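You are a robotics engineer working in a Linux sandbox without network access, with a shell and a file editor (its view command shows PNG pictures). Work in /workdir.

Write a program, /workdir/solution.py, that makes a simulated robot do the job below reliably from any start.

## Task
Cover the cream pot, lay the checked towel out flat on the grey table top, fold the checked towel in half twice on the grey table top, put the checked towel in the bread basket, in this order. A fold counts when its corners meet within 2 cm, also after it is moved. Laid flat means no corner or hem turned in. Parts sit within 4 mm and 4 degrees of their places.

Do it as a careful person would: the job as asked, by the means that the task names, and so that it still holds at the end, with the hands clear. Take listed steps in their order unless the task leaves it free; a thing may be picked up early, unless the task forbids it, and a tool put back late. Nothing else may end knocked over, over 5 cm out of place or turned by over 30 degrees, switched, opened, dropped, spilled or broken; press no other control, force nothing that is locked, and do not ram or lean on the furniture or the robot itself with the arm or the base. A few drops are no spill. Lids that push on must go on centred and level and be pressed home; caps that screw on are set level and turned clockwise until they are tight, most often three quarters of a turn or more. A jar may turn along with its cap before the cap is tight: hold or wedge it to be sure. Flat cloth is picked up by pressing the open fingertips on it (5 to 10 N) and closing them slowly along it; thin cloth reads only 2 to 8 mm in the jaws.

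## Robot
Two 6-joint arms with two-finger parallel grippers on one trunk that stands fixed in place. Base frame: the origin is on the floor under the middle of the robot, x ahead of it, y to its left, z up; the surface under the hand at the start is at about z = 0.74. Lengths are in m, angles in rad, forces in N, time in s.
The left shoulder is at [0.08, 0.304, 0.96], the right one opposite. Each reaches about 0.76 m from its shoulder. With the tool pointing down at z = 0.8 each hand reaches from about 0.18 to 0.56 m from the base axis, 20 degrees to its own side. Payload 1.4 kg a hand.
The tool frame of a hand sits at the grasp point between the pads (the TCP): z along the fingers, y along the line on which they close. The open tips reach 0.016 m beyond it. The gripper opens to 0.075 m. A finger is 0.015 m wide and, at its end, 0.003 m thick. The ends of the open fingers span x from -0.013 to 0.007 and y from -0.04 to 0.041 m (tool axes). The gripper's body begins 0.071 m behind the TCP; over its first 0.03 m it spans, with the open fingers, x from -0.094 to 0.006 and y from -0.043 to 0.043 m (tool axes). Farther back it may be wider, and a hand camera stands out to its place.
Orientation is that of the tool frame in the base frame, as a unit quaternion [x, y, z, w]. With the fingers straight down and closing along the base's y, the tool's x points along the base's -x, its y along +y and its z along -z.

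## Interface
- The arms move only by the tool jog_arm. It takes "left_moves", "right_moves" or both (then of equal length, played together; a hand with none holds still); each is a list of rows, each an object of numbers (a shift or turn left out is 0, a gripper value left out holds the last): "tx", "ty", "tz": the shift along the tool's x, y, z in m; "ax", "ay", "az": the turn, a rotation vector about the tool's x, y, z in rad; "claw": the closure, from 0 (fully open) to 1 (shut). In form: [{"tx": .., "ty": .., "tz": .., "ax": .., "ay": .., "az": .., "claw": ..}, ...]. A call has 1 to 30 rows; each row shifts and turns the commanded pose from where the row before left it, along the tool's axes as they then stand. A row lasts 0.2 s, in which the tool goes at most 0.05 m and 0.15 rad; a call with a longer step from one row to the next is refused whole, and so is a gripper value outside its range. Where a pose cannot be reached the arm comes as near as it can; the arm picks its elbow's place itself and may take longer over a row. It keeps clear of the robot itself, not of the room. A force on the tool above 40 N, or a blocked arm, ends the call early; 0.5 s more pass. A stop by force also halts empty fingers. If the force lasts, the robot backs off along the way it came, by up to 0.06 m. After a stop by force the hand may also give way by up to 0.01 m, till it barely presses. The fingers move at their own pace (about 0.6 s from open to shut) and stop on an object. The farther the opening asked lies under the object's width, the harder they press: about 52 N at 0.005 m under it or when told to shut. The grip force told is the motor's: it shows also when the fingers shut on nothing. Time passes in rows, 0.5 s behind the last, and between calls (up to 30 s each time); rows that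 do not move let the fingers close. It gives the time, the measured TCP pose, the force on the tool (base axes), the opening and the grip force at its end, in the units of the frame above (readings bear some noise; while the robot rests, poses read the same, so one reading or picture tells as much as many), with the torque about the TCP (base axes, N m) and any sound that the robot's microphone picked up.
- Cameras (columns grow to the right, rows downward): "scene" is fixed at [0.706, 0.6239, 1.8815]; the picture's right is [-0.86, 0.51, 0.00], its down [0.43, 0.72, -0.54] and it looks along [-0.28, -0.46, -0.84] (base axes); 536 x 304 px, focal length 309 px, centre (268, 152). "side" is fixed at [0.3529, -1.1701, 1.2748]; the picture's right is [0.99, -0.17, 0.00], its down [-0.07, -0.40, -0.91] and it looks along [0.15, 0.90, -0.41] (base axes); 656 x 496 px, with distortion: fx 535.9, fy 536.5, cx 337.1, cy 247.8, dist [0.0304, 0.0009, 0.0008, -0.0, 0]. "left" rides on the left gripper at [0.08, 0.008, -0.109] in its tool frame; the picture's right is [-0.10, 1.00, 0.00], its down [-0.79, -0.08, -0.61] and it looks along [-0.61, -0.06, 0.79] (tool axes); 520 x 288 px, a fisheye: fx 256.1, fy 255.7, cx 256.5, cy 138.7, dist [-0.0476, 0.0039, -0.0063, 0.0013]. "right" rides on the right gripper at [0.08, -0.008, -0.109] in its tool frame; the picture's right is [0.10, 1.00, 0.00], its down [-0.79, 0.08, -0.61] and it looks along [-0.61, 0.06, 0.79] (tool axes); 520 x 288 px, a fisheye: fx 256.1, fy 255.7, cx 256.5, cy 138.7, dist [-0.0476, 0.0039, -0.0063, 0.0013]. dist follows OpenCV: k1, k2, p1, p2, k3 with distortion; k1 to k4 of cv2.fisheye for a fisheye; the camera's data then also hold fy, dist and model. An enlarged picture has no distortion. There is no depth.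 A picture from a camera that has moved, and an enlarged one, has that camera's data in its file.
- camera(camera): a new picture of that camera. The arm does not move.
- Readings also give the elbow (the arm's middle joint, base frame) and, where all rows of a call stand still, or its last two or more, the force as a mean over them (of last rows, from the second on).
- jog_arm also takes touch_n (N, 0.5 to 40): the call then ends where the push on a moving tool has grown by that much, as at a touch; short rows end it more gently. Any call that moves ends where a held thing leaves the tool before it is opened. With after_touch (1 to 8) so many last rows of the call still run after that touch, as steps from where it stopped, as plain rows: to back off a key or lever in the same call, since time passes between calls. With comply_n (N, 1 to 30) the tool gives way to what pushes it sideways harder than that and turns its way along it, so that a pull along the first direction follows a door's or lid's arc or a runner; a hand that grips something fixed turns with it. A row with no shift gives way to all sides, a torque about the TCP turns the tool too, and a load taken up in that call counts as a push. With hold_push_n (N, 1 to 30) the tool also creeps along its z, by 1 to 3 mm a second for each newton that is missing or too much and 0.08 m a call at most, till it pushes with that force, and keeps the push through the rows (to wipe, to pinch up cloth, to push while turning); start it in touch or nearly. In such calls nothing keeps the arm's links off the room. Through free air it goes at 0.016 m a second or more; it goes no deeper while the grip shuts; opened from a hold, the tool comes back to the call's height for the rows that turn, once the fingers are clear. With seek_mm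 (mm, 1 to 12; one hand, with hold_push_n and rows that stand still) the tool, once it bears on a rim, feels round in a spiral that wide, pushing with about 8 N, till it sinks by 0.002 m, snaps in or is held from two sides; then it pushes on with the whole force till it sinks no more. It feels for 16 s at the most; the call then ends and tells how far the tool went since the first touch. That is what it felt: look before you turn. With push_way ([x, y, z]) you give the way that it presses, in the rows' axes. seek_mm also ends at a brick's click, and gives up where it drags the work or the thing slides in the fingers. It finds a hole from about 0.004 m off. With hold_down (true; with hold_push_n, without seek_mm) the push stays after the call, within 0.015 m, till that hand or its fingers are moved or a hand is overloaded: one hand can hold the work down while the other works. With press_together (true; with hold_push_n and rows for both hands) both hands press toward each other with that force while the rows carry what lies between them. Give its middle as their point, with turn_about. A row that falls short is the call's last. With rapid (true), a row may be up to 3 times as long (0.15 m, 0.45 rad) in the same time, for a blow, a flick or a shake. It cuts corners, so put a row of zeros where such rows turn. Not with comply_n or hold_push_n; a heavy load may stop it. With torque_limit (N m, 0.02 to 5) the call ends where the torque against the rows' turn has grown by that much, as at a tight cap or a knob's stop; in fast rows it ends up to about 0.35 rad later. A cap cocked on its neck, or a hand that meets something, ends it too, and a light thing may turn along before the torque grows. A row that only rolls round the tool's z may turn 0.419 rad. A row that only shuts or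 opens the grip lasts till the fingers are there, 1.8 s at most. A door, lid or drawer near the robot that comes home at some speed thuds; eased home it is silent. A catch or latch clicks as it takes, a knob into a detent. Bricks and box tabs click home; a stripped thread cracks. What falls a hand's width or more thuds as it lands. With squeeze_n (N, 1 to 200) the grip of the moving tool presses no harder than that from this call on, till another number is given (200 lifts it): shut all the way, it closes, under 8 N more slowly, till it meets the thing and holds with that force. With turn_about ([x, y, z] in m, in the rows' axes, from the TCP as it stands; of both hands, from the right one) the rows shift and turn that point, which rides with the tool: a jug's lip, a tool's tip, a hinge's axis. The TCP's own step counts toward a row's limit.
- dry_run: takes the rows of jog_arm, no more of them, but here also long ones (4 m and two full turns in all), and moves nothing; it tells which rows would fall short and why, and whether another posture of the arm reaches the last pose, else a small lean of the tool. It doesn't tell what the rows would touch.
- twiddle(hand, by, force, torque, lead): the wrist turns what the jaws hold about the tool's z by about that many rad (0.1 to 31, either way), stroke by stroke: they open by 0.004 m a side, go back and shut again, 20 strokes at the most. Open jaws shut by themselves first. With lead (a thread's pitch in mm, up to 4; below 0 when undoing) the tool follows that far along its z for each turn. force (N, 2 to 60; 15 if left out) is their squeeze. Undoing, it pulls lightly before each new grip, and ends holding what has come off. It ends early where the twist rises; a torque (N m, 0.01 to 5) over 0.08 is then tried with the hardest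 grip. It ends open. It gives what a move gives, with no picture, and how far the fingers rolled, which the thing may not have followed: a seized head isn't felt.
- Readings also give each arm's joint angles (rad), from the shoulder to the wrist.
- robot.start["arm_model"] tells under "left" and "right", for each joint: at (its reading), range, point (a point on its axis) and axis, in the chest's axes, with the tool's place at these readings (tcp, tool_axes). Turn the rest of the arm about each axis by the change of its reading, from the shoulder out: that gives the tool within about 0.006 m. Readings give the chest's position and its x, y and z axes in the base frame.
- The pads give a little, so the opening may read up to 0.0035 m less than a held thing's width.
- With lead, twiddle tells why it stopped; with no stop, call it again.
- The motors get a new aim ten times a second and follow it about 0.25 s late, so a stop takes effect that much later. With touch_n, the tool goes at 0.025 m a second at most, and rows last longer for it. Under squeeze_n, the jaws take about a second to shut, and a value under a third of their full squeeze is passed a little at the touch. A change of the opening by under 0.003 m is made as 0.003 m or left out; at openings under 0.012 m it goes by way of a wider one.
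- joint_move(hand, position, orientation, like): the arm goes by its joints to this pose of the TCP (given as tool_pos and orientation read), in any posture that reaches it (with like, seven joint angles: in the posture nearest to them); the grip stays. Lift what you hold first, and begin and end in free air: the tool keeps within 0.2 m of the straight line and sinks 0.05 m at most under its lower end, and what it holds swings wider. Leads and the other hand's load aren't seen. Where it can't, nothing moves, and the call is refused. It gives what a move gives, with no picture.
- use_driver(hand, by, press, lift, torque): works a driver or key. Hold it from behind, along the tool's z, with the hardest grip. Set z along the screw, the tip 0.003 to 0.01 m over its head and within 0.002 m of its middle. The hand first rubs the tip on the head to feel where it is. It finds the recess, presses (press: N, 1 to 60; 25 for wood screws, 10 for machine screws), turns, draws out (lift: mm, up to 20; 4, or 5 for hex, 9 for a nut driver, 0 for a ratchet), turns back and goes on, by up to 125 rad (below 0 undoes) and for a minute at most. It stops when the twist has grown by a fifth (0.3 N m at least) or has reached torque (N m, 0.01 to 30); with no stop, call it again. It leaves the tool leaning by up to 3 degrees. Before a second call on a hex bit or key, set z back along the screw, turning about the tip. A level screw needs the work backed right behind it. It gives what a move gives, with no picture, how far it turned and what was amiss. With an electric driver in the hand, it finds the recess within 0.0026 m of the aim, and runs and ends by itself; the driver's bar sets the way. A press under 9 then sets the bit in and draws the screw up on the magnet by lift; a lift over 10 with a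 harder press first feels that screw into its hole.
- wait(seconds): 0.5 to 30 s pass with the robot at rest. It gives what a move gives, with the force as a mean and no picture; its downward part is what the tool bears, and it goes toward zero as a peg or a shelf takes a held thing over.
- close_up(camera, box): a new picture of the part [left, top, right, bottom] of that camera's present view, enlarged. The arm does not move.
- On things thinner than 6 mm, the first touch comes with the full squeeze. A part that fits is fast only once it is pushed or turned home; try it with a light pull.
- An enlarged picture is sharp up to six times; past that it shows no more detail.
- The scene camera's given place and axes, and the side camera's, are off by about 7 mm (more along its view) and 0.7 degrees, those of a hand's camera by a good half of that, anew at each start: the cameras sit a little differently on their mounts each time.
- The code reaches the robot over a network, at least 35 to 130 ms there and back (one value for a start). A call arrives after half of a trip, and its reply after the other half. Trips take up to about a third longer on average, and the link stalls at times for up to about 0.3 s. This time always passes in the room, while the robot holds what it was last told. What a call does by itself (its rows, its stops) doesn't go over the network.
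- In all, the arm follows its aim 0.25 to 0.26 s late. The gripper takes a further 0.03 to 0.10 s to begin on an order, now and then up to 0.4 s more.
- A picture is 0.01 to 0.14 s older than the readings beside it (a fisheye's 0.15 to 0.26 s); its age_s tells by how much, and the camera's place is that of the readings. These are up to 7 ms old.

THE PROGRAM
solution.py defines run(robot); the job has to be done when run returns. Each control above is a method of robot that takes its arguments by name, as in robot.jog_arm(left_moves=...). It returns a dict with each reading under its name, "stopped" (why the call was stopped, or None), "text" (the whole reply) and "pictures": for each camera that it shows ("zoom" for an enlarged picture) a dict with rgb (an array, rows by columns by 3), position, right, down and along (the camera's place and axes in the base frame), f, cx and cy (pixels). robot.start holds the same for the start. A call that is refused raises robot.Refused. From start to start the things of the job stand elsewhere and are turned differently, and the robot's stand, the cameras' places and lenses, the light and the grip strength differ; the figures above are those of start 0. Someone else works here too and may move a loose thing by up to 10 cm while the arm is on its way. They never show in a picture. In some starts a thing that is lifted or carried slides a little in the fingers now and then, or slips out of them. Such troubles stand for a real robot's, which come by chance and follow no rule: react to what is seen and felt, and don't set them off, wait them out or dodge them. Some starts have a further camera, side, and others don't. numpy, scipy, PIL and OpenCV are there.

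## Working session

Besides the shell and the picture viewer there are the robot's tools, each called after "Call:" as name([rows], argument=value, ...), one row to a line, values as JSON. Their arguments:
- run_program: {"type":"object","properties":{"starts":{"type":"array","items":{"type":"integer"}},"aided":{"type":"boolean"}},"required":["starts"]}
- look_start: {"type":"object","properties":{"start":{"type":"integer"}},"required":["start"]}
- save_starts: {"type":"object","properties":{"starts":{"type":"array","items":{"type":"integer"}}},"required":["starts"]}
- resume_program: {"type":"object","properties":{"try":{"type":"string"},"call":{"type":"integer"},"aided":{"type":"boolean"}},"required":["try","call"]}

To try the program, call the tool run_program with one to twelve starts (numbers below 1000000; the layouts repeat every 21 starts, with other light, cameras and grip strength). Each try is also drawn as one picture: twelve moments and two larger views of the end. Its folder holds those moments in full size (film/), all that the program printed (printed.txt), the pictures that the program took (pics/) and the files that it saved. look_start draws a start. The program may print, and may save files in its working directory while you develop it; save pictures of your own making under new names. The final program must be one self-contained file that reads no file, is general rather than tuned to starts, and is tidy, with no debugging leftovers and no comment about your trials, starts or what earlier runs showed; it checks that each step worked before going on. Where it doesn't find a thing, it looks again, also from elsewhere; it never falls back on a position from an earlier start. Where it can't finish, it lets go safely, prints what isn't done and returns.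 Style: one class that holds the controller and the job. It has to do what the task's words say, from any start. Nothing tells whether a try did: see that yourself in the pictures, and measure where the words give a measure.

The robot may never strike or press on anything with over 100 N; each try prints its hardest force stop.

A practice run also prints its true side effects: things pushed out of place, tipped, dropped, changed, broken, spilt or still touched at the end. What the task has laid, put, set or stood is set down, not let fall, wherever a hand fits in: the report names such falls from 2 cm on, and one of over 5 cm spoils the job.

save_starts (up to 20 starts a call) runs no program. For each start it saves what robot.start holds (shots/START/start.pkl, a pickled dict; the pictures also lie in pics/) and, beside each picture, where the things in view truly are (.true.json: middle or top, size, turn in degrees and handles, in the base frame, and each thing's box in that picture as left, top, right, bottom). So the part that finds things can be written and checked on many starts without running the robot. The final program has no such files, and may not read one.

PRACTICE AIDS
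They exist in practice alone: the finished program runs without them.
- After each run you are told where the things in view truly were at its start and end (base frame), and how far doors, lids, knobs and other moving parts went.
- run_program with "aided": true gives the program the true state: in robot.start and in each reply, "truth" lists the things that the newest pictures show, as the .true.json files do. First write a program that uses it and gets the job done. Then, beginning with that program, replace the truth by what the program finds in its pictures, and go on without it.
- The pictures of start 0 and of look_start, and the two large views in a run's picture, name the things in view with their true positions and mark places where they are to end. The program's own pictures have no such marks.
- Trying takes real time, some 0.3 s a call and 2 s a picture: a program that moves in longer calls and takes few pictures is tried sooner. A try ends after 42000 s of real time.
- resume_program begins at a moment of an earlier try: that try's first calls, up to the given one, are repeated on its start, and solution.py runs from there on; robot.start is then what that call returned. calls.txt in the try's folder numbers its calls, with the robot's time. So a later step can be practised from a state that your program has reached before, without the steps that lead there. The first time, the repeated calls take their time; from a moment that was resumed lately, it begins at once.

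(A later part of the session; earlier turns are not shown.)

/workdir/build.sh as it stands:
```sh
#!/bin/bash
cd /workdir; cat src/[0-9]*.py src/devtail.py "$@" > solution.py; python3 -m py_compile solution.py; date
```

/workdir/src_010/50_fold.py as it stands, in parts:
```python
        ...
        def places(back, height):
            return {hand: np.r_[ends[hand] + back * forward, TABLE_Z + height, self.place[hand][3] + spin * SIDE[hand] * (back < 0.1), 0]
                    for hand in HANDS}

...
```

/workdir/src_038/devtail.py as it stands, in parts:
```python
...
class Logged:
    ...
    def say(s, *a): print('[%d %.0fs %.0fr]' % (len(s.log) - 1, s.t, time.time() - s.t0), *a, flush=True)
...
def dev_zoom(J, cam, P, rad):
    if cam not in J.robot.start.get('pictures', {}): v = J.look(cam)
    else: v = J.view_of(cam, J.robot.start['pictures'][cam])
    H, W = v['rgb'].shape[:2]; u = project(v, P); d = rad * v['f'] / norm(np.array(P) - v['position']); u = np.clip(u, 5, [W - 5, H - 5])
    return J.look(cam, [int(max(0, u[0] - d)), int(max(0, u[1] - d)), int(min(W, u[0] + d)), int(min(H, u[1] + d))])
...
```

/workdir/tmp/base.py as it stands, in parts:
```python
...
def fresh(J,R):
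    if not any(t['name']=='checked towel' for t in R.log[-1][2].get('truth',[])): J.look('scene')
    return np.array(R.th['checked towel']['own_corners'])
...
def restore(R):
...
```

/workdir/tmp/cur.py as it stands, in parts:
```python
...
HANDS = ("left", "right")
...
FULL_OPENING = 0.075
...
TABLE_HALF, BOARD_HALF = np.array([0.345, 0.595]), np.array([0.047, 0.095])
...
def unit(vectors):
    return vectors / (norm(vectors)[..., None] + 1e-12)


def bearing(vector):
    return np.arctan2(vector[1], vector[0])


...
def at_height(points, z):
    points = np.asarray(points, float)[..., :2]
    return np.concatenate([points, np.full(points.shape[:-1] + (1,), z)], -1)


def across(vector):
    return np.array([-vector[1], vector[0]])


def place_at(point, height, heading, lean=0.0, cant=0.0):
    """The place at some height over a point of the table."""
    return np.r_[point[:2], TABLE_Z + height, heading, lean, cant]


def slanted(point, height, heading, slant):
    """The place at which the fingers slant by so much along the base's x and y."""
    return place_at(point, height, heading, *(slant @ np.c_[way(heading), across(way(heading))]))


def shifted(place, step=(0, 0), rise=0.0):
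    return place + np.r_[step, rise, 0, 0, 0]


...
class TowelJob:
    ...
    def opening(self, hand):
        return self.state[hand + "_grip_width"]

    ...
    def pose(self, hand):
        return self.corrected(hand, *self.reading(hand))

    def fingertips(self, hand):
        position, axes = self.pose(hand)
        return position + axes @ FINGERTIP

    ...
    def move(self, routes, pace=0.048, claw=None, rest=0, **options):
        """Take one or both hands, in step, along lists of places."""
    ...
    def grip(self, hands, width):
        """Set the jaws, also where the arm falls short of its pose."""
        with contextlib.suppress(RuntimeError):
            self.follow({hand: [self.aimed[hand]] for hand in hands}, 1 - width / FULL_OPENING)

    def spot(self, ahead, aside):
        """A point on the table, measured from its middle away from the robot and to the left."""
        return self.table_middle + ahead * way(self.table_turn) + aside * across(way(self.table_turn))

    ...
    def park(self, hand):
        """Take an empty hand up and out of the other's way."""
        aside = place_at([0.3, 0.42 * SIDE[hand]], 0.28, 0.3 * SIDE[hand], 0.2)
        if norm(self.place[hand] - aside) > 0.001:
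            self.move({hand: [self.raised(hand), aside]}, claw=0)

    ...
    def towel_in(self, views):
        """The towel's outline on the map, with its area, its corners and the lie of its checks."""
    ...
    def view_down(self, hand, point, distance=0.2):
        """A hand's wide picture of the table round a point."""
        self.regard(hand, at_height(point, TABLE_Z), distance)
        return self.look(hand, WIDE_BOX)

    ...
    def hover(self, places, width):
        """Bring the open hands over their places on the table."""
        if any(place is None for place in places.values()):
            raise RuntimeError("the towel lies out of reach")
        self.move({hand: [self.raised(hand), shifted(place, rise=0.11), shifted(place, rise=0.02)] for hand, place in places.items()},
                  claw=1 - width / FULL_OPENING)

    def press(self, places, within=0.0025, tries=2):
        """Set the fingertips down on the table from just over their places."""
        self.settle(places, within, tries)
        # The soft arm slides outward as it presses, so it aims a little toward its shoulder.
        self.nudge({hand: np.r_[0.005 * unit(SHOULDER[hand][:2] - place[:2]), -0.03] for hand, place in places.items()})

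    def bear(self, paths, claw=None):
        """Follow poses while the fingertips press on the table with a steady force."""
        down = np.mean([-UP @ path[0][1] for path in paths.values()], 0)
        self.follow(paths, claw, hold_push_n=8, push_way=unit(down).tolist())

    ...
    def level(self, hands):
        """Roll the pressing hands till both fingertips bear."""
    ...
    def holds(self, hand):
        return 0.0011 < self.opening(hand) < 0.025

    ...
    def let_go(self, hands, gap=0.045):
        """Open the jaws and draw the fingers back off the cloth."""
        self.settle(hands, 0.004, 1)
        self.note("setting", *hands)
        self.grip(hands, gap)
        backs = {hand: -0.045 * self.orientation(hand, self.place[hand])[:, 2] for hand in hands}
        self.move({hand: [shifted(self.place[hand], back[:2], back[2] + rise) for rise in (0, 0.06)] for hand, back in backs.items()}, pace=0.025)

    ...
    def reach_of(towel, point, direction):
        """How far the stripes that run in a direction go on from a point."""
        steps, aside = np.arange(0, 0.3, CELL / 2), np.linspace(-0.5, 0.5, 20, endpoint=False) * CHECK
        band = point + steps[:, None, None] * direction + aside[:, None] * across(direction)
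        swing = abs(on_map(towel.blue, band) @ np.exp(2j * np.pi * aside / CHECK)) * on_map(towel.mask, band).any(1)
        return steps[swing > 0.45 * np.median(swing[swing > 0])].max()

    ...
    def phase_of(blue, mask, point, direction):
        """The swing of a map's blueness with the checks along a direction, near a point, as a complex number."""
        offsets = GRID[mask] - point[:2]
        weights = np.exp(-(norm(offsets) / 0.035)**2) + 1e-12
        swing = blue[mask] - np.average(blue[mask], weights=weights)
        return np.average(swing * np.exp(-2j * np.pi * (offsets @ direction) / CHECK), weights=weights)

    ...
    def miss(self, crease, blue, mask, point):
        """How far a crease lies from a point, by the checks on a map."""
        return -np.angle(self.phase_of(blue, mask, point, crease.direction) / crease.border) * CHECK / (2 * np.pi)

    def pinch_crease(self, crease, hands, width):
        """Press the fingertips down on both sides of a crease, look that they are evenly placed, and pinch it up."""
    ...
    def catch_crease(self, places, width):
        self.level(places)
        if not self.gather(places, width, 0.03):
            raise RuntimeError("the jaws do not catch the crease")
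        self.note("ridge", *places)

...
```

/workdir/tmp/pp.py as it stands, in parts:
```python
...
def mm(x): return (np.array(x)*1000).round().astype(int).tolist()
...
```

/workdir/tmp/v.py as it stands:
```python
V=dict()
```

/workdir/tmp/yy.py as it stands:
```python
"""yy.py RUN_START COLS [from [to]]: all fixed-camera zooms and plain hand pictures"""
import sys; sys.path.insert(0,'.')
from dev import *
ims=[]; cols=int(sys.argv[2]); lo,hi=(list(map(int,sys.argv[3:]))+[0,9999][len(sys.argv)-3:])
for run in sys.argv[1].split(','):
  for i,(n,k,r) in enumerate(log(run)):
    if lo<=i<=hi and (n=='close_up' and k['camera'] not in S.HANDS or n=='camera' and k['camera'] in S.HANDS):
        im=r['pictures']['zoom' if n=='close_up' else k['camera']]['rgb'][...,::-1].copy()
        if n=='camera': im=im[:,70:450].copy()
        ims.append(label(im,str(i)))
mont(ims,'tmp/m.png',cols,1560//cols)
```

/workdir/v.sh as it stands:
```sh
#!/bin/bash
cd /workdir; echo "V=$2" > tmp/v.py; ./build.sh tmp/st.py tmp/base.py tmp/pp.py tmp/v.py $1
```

```bash
cd /workdir; cat MUJOCO_LOG.TXT | head; ls tmp | tr '\n' ' '; sed -n '/def fold_across/,/def checked/p;/def put_in_basket/,/def confirm/p' src_034/50_fold.py
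```

```text
WARNING Tue Dec 29 16:22:14 2026: Nan, Inf or huge value in QACC at DOF 500. The simulation is unstable. Time = 0.0660.

a1.py a10.py a11.py a12.py a13.py a2.py a3.py a4.py a5.py a6.py a7.py a8.py a9.py b1.py b2.py ba.py ba0.pkl ba1.pkl ba2.py ba3.py base.py chain.py chain2.py cur.py d1.py e1.py e2.py e3.py e4.py e5.py e6.py e7.py e8.py ed.py ed1.py ed2.py ed3.py ed4.py ed5.py edit1.py edit2.py f1.py f2.py f3.py fl.py g1.py g2.py g3.py g4.py g5.py g6.py h1.py h2.py h3.py j.py k1.py k10.py k11.py k12.py k13.py k2.py k3.py k4.py k5.py k6.py k7.py k8.py k9.py kin0.py kin1.py lag.py lay.py lay21.py ls_truth.py m.png m1.png m2.png o.txt ovl.py p1.py p2.py p3.py p4.py p5.py p6.py p7.py pp.py q1.py q2.py q3.py q4.py rounds.py sh.py st.py state.py sub.py t1.py t2.py t3.py t4.py t_cal.py t_peak.py truth.txt v.py v1.py v2.py v3.py v4.py v5.py v6.py var.py y.py yy.py z.py zz.py     def fold_across(self, towel):
        """Pinch up the strip's middle and draw both ends up over the table's left edge, which keeps them from turning under.

        The pinch is near the open hems, which would droop apart without it, so the cloth hangs and trails askew.
        """
        self.park("right")
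        self.pinch_crease(towel, ["left"], self.inset2, FULL_OPENING)
        skew, lean = np.arctan2(TOWEL_SHORT / 4 - self.inset2, TOWEL_LONG / 4), self.place["left"][4]
        travel = max(0.3, TABLE_HALF[1] - self.on_table(np.array([0.4, 0.08]))[1])
        edge = max(-0.19 - 0.06 * skew, self.abreast(0.3))
        slope = min(np.tan(skew), (-0.065 - edge) / travel)
        steps = ((-0.06, 0.25 + 0.05 * skew, 0), (-0.06, 0.1, 0), (0.02, 0.08, 0.3), (0.14, 0.04, 0.85), (travel, 0.022, 1))
        course = [place_at(self.spot(edge + slope * max(inward, 0), TABLE_HALF[1] - inward), height,
                           self.table_turn + share * (np.arctan(slope) - skew), lean + (1 - share) * skew, 0.6 * share) for inward, height, share in steps]
        self.move({"left": [np.r_[self.place["left"][:2], course[0][2:]]]}, pace=0.03)
        self.trail({"left": course})
        return self.checked(self.overlook(TABLE_HALF[1] - travel + 0.08), TOWEL_LONG / 2, TOWEL_SHORT / 2)

    def checked(self, towel, long, short):
    def put_in_basket(self, towel):
        """Take the folded towel by its crease and draw it over the basket's far rim onto its floor."""
        self.park("left")
        self.confirm_basket()
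        self.scoop(towel)
        along = way(self.basket[2])
        steps = ((-0.04, 0.25, 0), (-0.04, 0.21, 0), (0.03, 0.198, 0.1), (0.095, 0.158, 0.3), (0.135, 0.1, 0.4), (0.16, 0.07, 0.4), (0.222, 0.03, 0.4))
        self.trail({"right": self.course(self.basket[:2] + BASKET_HALF[0] * along, -along, self.basket[2] - np.pi / 2, steps)}, 0.03)
        towel = self.checked(self.towel_in([self.view_down("right", self.basket, 0.22)]), TOWEL_LONG / 2, TOWEL_SHORT / 2)
        self.note("in basket", self.off_basket(towel.points).max())
        if self.off_basket(towel.points).max() > 0.01:
            raise RuntimeError("the towel does not lie in the basket")

    def confirm_basket(self):
```

```bash
cd /workdir && cat tmp/zz.py; for s in 105 106 107 109 111 113 114 117 118 119 120 123; do echo "== $s"; grep -E "FOLDED|pinched.*left': 0.0[0-9]*\}$|shot2|TROUBLE" runs/034_start$s/out.txt | grep -E "FOLDED|TROUBLE" | cut -c1-170; done
```

```text
"""zooms of fixed cameras between two log notes: zz.py RUN COLS starts [from-note]"""
import sys; sys.path.insert(0,'.')
from dev import *
import re
ims=[]; cols=int(sys.argv[2])
for s in sys.argv[3].split(','):
    run=f'{sys.argv[1]}_start{s}'; L=log(run); txt=open(f'runs/{run}/out.txt').read()
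    key=sys.argv[4] if len(sys.argv)>4 else 'FLAT'
    m=re.search(r'\[(\d+) .*\] '+key,txt); lo=int(m.group(1)) if m else 0
    js=[j for j in range(lo,len(L)) if L[j][0]=='close_up' and L[j][1]['camera'] in('scene','side')]
    if len(sys.argv)>5: js=[js[k] for k in map(int,sys.argv[5].split(',')) if k<len(js)]
    for j in js:
        im=L[j][2]['pictures']['zoom']['rgb'][...,::-1].copy(); ims.append(label(im,f"{s}:{j} {L[j][1]['camera']}"))
os.path.exists('tmp/m.png') and os.remove('tmp/m.png'); mont(ims,'tmp/m.png',cols,1560//cols)
== 105
== 106
[216 322s 2450r] FOLDED 0.533 [15. 16.] GAP [[-2, -4, -1], [-3, -4, -5], [-1, -476, 0], [2, 476, 4]]
[248 373s 2799r] FOLDED 0.27 [17.  24.1] GAP [[-15, 21, 4], [-28, 4, -2], [1, 15, 2], [12, 2, 4]]
[276 424s 3228r] FOLDED 0.289 [28.7 23.3] GAP [[-7, -31, 4], [20, 20, -16], [16, 17, 4], [-43, -68, 16]]
== 107
[284 457s 4114r] FOLDED 0.53 [12.5 13.9] GAP [[-7, -4, -1], [-5, -3, -3], [0, -474, 2], [-2, 473, 0]]
[316 509s 4585r] FOLDED 0.265 [13.1 10.6] GAP [[-7, 4, 1], [-9, 1, -1], [7, -2, -8], [-5, 5, 10]]
[343 558s 5030r] FOLDED 0.276 [13.4 17.5] GAP [[42, -20, 0], [6, 14, 0], [-3, -7, -6], [39, -27, 6]]
== 109
[39 55s 205r] TROUBLE lid a move fell short (stopped in row 5 (left hand): the held thing left the tool; the commanded pose is now the measured one)
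[207 337s 2972r] TROUBLE the towel is not in view
[265 451s 4723r] TROUBLE the towel has slipped from the jaws
== 111
[164 267s 2163r] TROUBLE the towel has slipped from the jaws
[308 498s 4345r] FOLDED 0.526 [12.7  8.1] GAP [[4, 1, 3], [11, 0, -6], [8, 474, 8], [-15, -473, 1]]
[341 556s 4847r] FOLDED 0.257 [16.8 17.2] GAP [[5, 2, 1], [0, -9, -1], [91, 11, 8], [-86, 0, -6]]
[368 605s 5204r] FOLDED 0.284 [14.1 38.1] GAP [[-1, -18, -2], [-79, 73, -15], [52, -86, 11], [26, -5, 2]]
== 113
[40 57s 198r] TROUBLE lid a move fell short (stopped in row 4 (left hand): the held thing left the tool; the commanded pose is now the measured one)
[226 380s 3578r] TROUBLE the towel's corner is not in view
== 114
== 117
[205 317s 2539r] FOLDED 0.528 [15.7 12.4] GAP [[-19, -6, -5], [-4, -2, -1], [-19, -473, 15], [4, 469, -19]]
[238 375s 2950r] FOLDED 0.272 [20.  15.3] GAP [[-11, 20, 0], [-11, 1, -1], [4, 15, -3], [-4, 4, 4]]
[265 424s 3375r] FOLDED 0.295 [27.7 35.7] GAP [[31, 12, 3], [2, 23, 6], [20, 16, 0], [9, -27, -3]]
== 118
[215 332s 2466r] FOLDED 0.528 [16.8 14.1] GAP [[-5, -3, -4], [-5, -3, -1], [-1, -476, 0], [1, 476, -3]]
[249 390s 2929r] FOLDED 0.286 [33.8 12.6] GAP [[13, 9, 4], [-7, 0, -2], [39, -2, 1], [-19, 11, 5]]
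[277 443s 3425r] FOLDED 0.304 [29.1 36.6] GAP [[76, -70, 4], [3, 8, -1], [12, -29, 2], [61, -49, 3]]
== 119
[261 422s 3327r] FOLDED 0.518 [13.7 12. ] GAP [[2, -1, 6], [3, -1, 1], [-2, -474, 3], [1, 474, 2]]
[293 477s 3802r] FOLDED 0.279 [35.2 22.7] GAP [[4, -2, 0], [-74, -13, 3], [83, -23, -2], [-5, 34, -1]]
[320 527s 4304r] FOLDED 0.288 [30.2 32.6] GAP [[-3, -3, -1], [-22, 64, 4], [-14, -75, -4], [33, 8, -1]]
== 120
[339 537s 4140r] TROUBLE the towel has slipped from the jaws
== 123
[396 628s 5055r] FOLDED 0.522 [13.1  5.5] GAP [[-33, -1, 0], [-38, 0, 0], [-11, -475, 0], [16, 474, 0]]
[429 684s 5600r] FOLDED 0.249 [17.5 -6.1] GAP [[-38, 5, 3], [-35, 6, 1], [-8, -1, 1], [5, 0, 1]]
[456 735s 6033r] FOLDED 0.29 [25.8 19.5] GAP [[4, 36, 3], [-3, 0, -8], [12, 48, 5], [-5, -12, 6]]
```

```bash
cd /workdir && python3 tmp/zz.py 034 8 106,107,111,117,118,119 FOLDED
```

```text
(no output)
```

View /workdir/tmp/m.png

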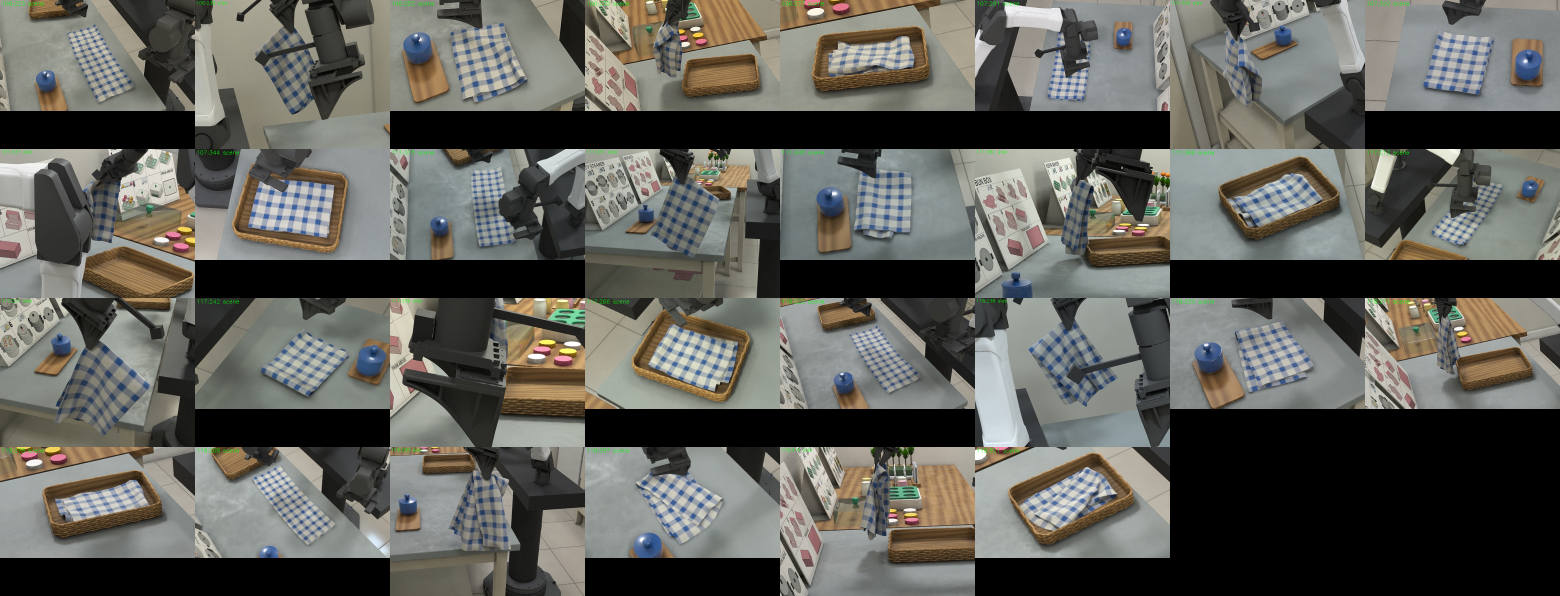

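```bash
cd /workdir
cat > tmp/h4.py <<'E'
def pairs(C): return [mm(C[a]-C[b]) for a,b in ((0,3),(1,2),(0,1),(2,3))]
def shot(J,R,tag,P=None,rad=.2,cams=('side','scene')):
    H=[J.fingertips(h) for h in HANDS if J.holds(h)]
    if P is None: P=np.mean(H,0) if H else fresh(J,R).mean(0); P[2]=(P[2]+.74)/2
    for cam in cams:
        if cam in R.start['pictures']: dev_zoom(J,cam,P,rad)
    C=fresh(J,R); R.say(tag,pairs(C),'at',mm(C),[mm(h) for h in H],[round(J.opening(h),4) for h in HANDS])
def ends(J,R):
    C=fresh(J,R)[:,:2]; a,b=(C[0]+C[3])/2,(C[1]+C[2])/2
    r,l=(a,b) if a[1]<b[1] else (b,a); aside=unit(l-r); return r,l,-across(aside),aside
def dpinch(J,hand,inner,outward,w,heading,lean=0,stay=1):
    place=place_at(inner+outward*w/2,0,heading,lean); J.hover({hand:place},w); J.press({hand:place}); J.level([hand])
    p,A=J.aimed[hand]; c=1-w/FULL_OPENING; sh=np.r_[-outward*w/2*stay,0]
    J.bear({hand:[(p+s*sh,A) for s in (.33,.66,1,1,1)]},[c+(1-c)*s for s in (.33,.66,1,1,1)])
    J.place[hand]=shifted(place,sh[:2]); J.move({hand:[shifted(J.place[hand],rise=.03)]},pace=.02)
def A(J,R):
    r,l,ahead,aside=ends(J,R); J.park('left'); mid=r-.082*ahead
    dpinch(J,'right',mid+V.get('bite',.032)*aside,-aside,V.get('bite',.032)+.01,bearing(ahead)); shot(J,R,'pinched',rad=.13)
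    h=bearing(ahead); at=lambda s,z,sl=0:slanted(mid+s*aside,z,h,sl*aside)
    J.move({'right':[at(.05,.1),at(.07,.18),at(.09,.22)]},pace=.03); shot(J,R,'up')
    l=fresh(J,R)[:,:2]; l=(l[1]+l[2])/2-.082*ahead; at=lambda s,z,sl=0:slanted(l+s*aside,z,h,sl*aside)
    J.move({'right':[at(-.13,.17,-.1),at(-.07,.1,-.2)]},pace=.03); shot(J,R,'over',rad=.16)
    J.move({'right':[at(-.04,.05,-.3),at(-.03,.03,-.3)]},pace=.02); shot(J,R,'down',rad=.16)
    J.grip(['right'],.04); J.move({'right':[at(0,.05,-.3),at(.02,.14,-.3)]},pace=.025); J.park('right'); shot(J,R,'end',at_height(l-.1*aside,.75),.17)
def B(J,R):
    r,l,ahead,aside=ends(J,R); J.park('left'); mid=(r+l)/2-V.get('inset',.075)*ahead; h=bearing(ahead)
    place=place_at(mid,0,h); J.hover({'right':place},.075); J.press({'right':place},.0012,3); J.catch_crease({'right':place},.075); shot(J,R,'pinched',rad=.13)
    at=lambda s,z,sl=0:slanted(mid+s*aside,z,h,sl*aside); H=V.get('H',.12)
    J.move({'right':[at(-.03,H*.6,.1),at(-.15,H,.3)]},pace=.04); shot(J,R,'half')
    J.move({'right':[at(-.25,H,.4)]},pace=.04); shot(J,R,'late')
def experiment(R):
    J,s=restore(R); J.note=lambda *a:None
    globals()[V['f']](J,R)
E
./v.sh tmp/h4.py "dict(f='A')"
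```

```text
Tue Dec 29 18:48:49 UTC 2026
```

Call:
resume_program(try="034_start106", call=223, aided=true)

```text
start 106: the program ran to its end; ended at 360 s after 28 calls; force stops 0; side effects: none; picture: runs/041_start106/film.png
truly, at the start (base frame, m): sour cream lid middle [0.595, 0.196, 0.767], turned -108.0 degrees; checked towel middle [0.429, 0.197, 0.764], its own corners [[0.343, 0.136, 0.75], [0.361, 0.273, 0.742], [0.41, 0.223, 0.783], [0.452, 0.095, 0.771]], 20% lying open; grey table top top [0.585, -0.225, 0.74], turned -90.0 degrees; basket top [0.451, -0.518, 0.745], turned -104.0 degrees; sour cream pot middle [0.634, 0.08, 0.775], turned -90.0 degrees; serving board middle [0.635, 0.13, 0.744], turned -90.0 degrees
truly, at the end (base frame, m): sour cream lid middle [0.634, 0.078, 0.814], turned -118.0 degrees; checked towel middle [0.402, 0.074, 0.747], its own corners [[0.41, -0.031, 0.777], [0.471, 0.205, 0.741], [0.474, 0.208, 0.747], [0.439, 0.229, 0.755]], 28% lying open; grey table top top [0.585, -0.225, 0.74], turned -90.0 degrees; basket top [0.451, -0.518, 0.745], turned -104.0 degrees; bread basket middle [0.451, -0.518, 0.762], turned -104.0 degrees
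```

```bash
cd /workdir; cat runs/041_start106/out.txt | cut -c1-300; python3 tmp/yy.py 041_start106 5
```

```text
[2 335s 5r] restored 034_start106
[14 346s 142r] pinched [[1, -8, 5], [-3, -3, -5], [-28, -465, 19], [32, 460, -9]] at [[442, -235, 760], [470, 230, 741], [473, 233, 746], [441, -227, 755]] [[379, -206, 757]] [0.075, 0.0084]
[17 348s 183r] up [[23, -84, -164], [-4, -4, -5], [-31, -462, 38], [58, 382, -197]] at [[439, -257, 779], [470, 205, 741], [474, 209, 746], [416, -173, 943]] [[386, -147, 956]] [0.075, 0.0084]
[20 352s 223r] over [[-22, -144, -73], [-3, -3, -5], [-64, -244, 32], [45, 103, -100]] at [[407, -39, 773], [471, 205, 741], [474, 208, 746], [429, 105, 846]] [[392, 136, 850]] [0.075, 0.0084]
[23 353s 242r] down [[-23, -175, 0], [-3, -3, -6], [-61, -235, 38], [41, 63, -32]] at [[410, -30, 779], [471, 205, 741], [474, 208, 747], [433, 145, 779]] [[395, 178, 779]] [0.075, 0.0087]
[28 360s 272r] end [[-29, -260, 22], [-3, -3, -6], [-61, -236, 36], [35, -21, -8]] at [[410, -31, 777], [471, 205, 741], [474, 208, 747], [439, 229, 755]] [] [0.075, 0.0747]
[28 360s 272r] end
```

View /workdir/tmp/m.png

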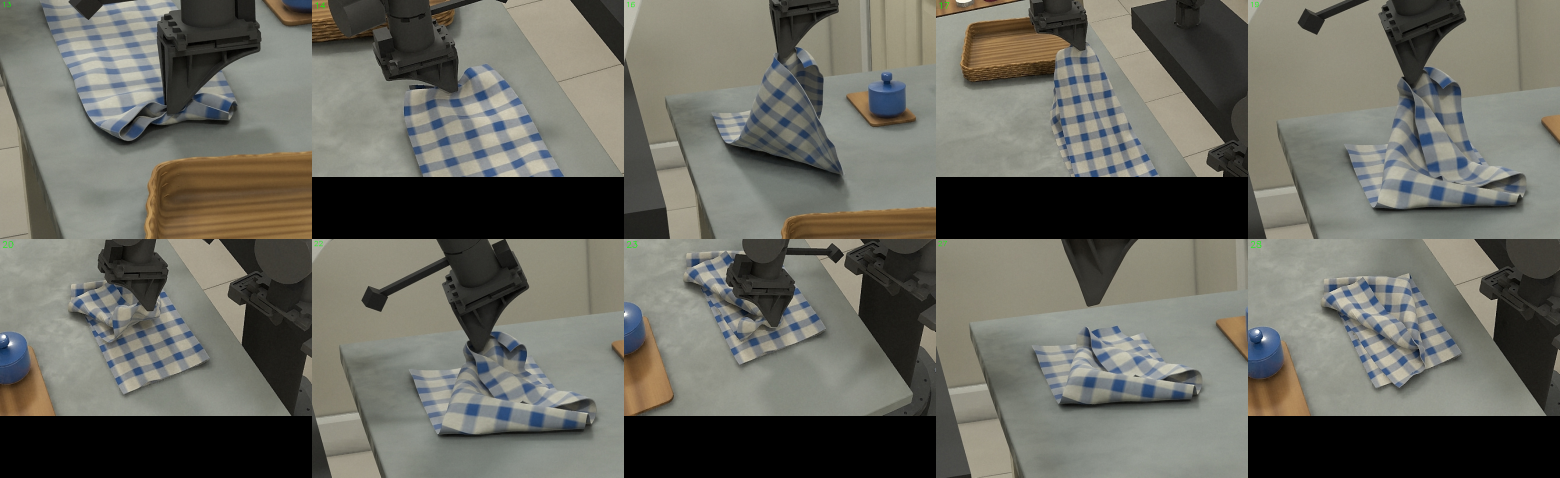

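```bash
cd /workdir; cat tmp/a6.py; sed -n '/def pinch_crease/,/def fold_lengthwise/p' src_034/50_fold.py; grep -n "inset2" tmp/e8.py; cat tmp/e8.py
```

```text
import sys; sys.path.insert(0,'.')
from dev import *
tw=lambda r:next((t for t in r.get('truth',[]) if t['name']=='checked towel'),None)
for a in sys.argv[1:]:
    run,h,lo,hi=a.split(':'); L=pickle.load(open(f'runs/{run}/log.pkl','rb')); print(run)
    for i in range(int(lo),int(hi)):
        n,k,r=L[i]
        if n=='jog_arm' and tw(r):
            ax=S.Rotation.from_quat(r[h+'_orientation']).as_matrix(); p=np.array(r[h+'_tool_pos'])+ax@S.FINGERTIP
            print(i,r['time_s'],p.round(3),'y',ax[:,1].round(2),'z',ax[:,2].round(2),r[h+'_grip_width'],((np.array(tw(r)['own_corners'])-p)*1000).round().astype(int).tolist())
    def pinch_crease(self, towel, hands, inset, width):
        """Pinch up the cloth's middle line, which runs between two rows of checks, so far in from its ends.

        Two hands take the line along the towel, one hand takes the far end of the line across it.
        """
        def miss(blue, mask, point):
            return -np.angle(self.phase_of(blue, mask, point, direction) / border) * CHECK / (2 * np.pi)

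        def press_miss(hand):
            view = self.look(hand)
            blue, seen = self.mapped(view, self.blueness(view), self.fingertips(hand)[2])
            return miss(blue, seen & towel.mask, self.fingertips(hand))

        middle, ahead, aside = self.frame_of(towel)
        along, direction, length = (aside, unit(ahead), TOWEL_SHORT) if len(hands) == 2 else (ahead, unit(aside), TOWEL_LONG)
        line = [self.midway(towel, middle + share * along, direction, length) for share in np.linspace(-0.7, 0.7, 7)]
        border = np.exp(1.33j * np.sign(sum(self.phase_of(towel.blue, towel.mask, point, direction).imag for point in line)))
        self.note("aim", [round(1000 * float(miss(towel.blue, towel.mask, point))) for point in line])
        places = {}
        for hand in hands:
            point, outward = np.median(line[4:] if hand == "left" else line[:3], 0), SIDE[hand] * unit(along)
            point = point + miss(towel.blue, towel.mask, point) * direction
            point = point + (self.reach_of(towel, point, outward) - inset) * outward
            places[hand] = self.grasp_place(hand, point + miss(towel.blue, towel.mask, point) * direction, outward, 0.15)
        self.hover(places, width)
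        unsure = places
        for tries_left in range(3, -1, -1):
            self.press(unsure, 0.0012, 3)
            misses = {hand: press_miss(hand) for hand in unsure}
            self.note("misses", {hand: round(1000 * off, 1) for hand, off in misses.items()})
            unsure = {hand: shifted(places[hand], 0.6 * off * direction) for hand, off in misses.items() if abs(off) > 0.0035}
            if not unsure or not tries_left:
                break
            places.update(unsure)
            self.nudge({hand: 0.045 * UP for hand in unsure}, 0.025)
            self.move({hand: [shifted(place, rise=0.02)] for hand, place in unsure.items()})
        self.level(places)
        if not self.gather(places, width, 0.03):
            raise RuntimeError("the jaws do not catch the crease")
        self.note("ridge", *places)

    def fold_lengthwise(self, towel):
4:    J=setup(R); n=layout(R); J.inset2={0:.04,15:.02,18:.055,4:.02,8:.04,2:.055,1:.02,6:.04,9:.055,12:.02,13:.04,14:.055}.get(n,.04); R.say('layout',n,J.inset2); base=J.note
class Late(Exception): pass
def pairs(C): return [((C[a]-C[b])*1000).round().astype(int).tolist() for a,b in ((0,3),(1,2),(0,1),(2,3))]
def experiment(R):
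    J=setup(R); n=layout(R); J.inset2={0:.04,15:.02,18:.055,4:.02,8:.04,2:.055,1:.02,6:.04,9:.055,12:.02,13:.04,14:.055}.get(n,.04); R.say('layout',n,J.inset2); base=J.note
    def note(*a):
        if a[0]=='folded':
            towel=a[1]; C=fresh(J,R); R.say('FOLDED',round(towel.area,3),(a[2]*1000).round(1),'GAP',pairs(C))
            if J.off_basket(towel.points.mean(0))>0:
                m,ahead,aside=J.frame_of(towel)
                if towel.area>.4:
                    for h in HANDS: J.park(OTHER[h]); J.view_down(h,m+SIDE[h]*.75*aside,.14)
                else: J.park('right'); J.view_down('left',m,.17)
            dev_zoom(J,'scene',at_height(towel.points.mean(0),.75),.27 if towel.area>.4 else .17)
            return
        if a[0]=='ridge':
            for h in a[1:]: J.look(h)
            R.say('RIDGE',[round(J.opening(h),4) for h in a[1:]],[J.fingertips(h) for h in a[1:]]); R.towel(); return
        if a[0]=='shot2' and a[1]!='hangs': return
        if a[0]=='hanging': return
        base(*a)
        if a[0]=='flat?':
            C=fresh(J,R); R.say('  TRUE sides',(norm(C-np.roll(C,1,0))*1000).round(),'z',((C[:,2]-.74)*1000).round(),'x',(J.on_table(C)[:,0]*1000).round())
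        if a[0]=='COVERED': keep(J)
        if a[0]=='ROUND' and R.t>LIMIT: raise Late()
    J.note=note
    try:
        J.work(); R.say('DONE'); J.survey=lambda:None; J.cover_pot=lambda:None
        while R.t<LIMIT-200: J.work(); R.say('DONE')
    except Late: pass
LIMIT=560
```

```bash
cd /workdir && python3 - <<'E'
s=open('tmp/h4.py').read()
s=s.replace("def experiment(R):","""def G(J,R):
    r,l,ahead,aside=ends(J,R); J.park('right'); h=bearing(ahead); w=V.get('w',.05); lean=V.get('lean',.3)
    t=J.towel_in([J.view_down('left',(r+l)/2-.1*ahead)])
    mid=(r+l)/2-.08*ahead; mid=mid-ahead*(J.reach_of(t,mid,-ahead)-V.get('inset',.012))
    border=np.exp(1.33j*np.sign(J.phase_of(t.blue,t.mask,mid,aside).imag)); cr=SimpleNamespace(direction=aside,border=border,mask=t.mask,places={})
    R.say('miss',J.miss(cr,t.blue,t.mask,mid),mid); mid=mid+J.miss(cr,t.blue,t.mask,mid)*aside
    cr.places['left']=place_at(mid,0,h,lean); J.note=lambda *a:R.say(*a); J.pinch_crease(cr,['left'],w); shot(J,R,'pinched',rad=.13)
    J.move({'left':[place_at(mid+.04*ahead,.15,h,lean-.1)]},pace=.03); shot(J,R,'tent')
    J.move({'left':[place_at(mid+.075*ahead,.31,h,lean-.6)]},pace=.03,rest=3); R.say('axes',J.pose('left')[1][:,2]); shot(J,R,'hang')
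    if V.get('stop'): return
    at=lambda i,z,c=0:place_at(J.spot(-.18,TABLE_HALF[1]-i),z,h,lean-.6,c)
    J.move({'left':[at(-.06,.31),at(-.06,.1)]},pace=.04,rest=2); shot(J,R,'outside',at_height(J.spot(-.18,.65),.72))
    at=lambda i,z,c=0:place_at(J.spot(-.18,TABLE_HALF[1]-i),z,h-.6*c/.6,(lean-.6)*(1-c/.6),c)
    J.move({'left':[at(.02,.08,.15),at(.14,.04,.5),at(.34,.022,.6)]},pace=.025); shot(J,R,'down')
    J.note=lambda *a:None; J.let_go(['left'],.035); J.park('left'); shot(J,R,'end',at_height(J.spot(-.18,.4),.75),.18)
def experiment(R):""")
open('tmp/h4.py','w').write(s)
E
./v.sh tmp/h4.py "dict(f='G')"
```

```text
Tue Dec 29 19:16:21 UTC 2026
```

Call:
resume_program(try="034_start106", call=223, aided=true)

```text
start 106: the program ran to its end; ended at 380 s after 39 calls; force stops 0; side effects: none; picture: runs/042_start106/film.png
truly, at the start (base frame, m): sour cream lid middle [0.595, 0.196, 0.767], turned -108.0 degrees; checked towel middle [0.429, 0.197, 0.764], its own corners [[0.343, 0.136, 0.75], [0.361, 0.273, 0.742], [0.41, 0.223, 0.783], [0.452, 0.095, 0.771]], 20% lying open; grey table top top [0.585, -0.225, 0.74], turned -90.0 degrees; basket top [0.451, -0.518, 0.745], turned -104.0 degrees; sour cream pot middle [0.634, 0.08, 0.775], turned -90.0 degrees; serving board middle [0.635, 0.13, 0.744], turned -90.0 degrees
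truly, at the end (base frame, m): sour cream lid middle [0.634, 0.078, 0.814], turned -118.0 degrees; checked towel middle [0.444, 0.14, 0.744], its own corners [[0.485, 0.276, 0.743], [0.487, 0.275, 0.744], [0.502, 0.266, 0.752], [0.496, 0.269, 0.741]], 26% lying open; grey table top top [0.585, -0.225, 0.74], turned -90.0 degrees; basket top [0.451, -0.518, 0.745], turned -104.0 degrees; bread basket middle [0.451, -0.518, 0.762], turned -104.0 degrees
```

```bash
cd /workdir; cat runs/042_start106/out.txt | cut -c1-300; python3 tmp/yy.py 042_start106 5
```

```text
[2 335s 4r] restored 034_start106
[5 341s 24r] miss -0.0058502163900084544 [0.32  0.004]
[9 346s 47r] misses {'left': np.float64(5.4)}
[16 352s 81r] misses {'left': np.float64(-1.5)}
[20 361s 212r] pinched {'left': 0.0039}
[20 361s 212r] ridge left
[22 361s 214r] pinched [[-3, -5, -1], [-2, -3, -5], [-2, -459, 0], [1, 457, 4]] at [[448, -225, 741], [450, 234, 741], [452, 237, 746], [451, -220, 742]] [[318, 5, 757]] [0.0039, 0.0747]
[25 363s 225r] tent [[-3, -4, -1], [-1, -3, -6], [-1, -263, 0], [-1, 262, 5]] at [[438, -132, 741], [439, 131, 741], [440, 134, 747], [441, -128, 742]] [[359, -2, 895]] [0.0039, 0.0747]
[26 365s 236r] axes [ 0.133 -0.377 -0.917]
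[28 365s 237r] hang [[-12, 13, -8], [6, -16, -6], [-12, -11, -2], [-6, 40, 0]] at [[433, 23, 781], [445, 34, 783], [439, 50, 789], [445, 10, 789]] [[393, -1, 1041]] [0.0039, 0.0747]
[31 370s 263r] outside [[-18, 15, -5], [2, -19, -7], [-8, -10, -2], [-12, 44, 4]] at [[417, 455, 581], [425, 465, 583], [423, 484, 590], [435, 440, 586]] [[407, 431, 850]] [0.0039, 0.0747]
[34 374s 287r] down [[-11, 6, 1], [-15, 9, -8], [-2, 0, -1], [6, -3, 10]] at [[485, 275, 743], [487, 275, 744], [502, 266, 752], [496, 269, 742]] [[397, 33, 765]] [0.0036, 0.0747]
[39 380s 304r] end [[-11, 7, 2], [-15, 9, -8], [-2, 1, -1], [6, -3, 11]] at [[485, 276, 743], [487, 275, 744], [502, 266, 752], [496, 269, 741]] [] [0.0747, 0.0747]
[39 380s 304r] end
```

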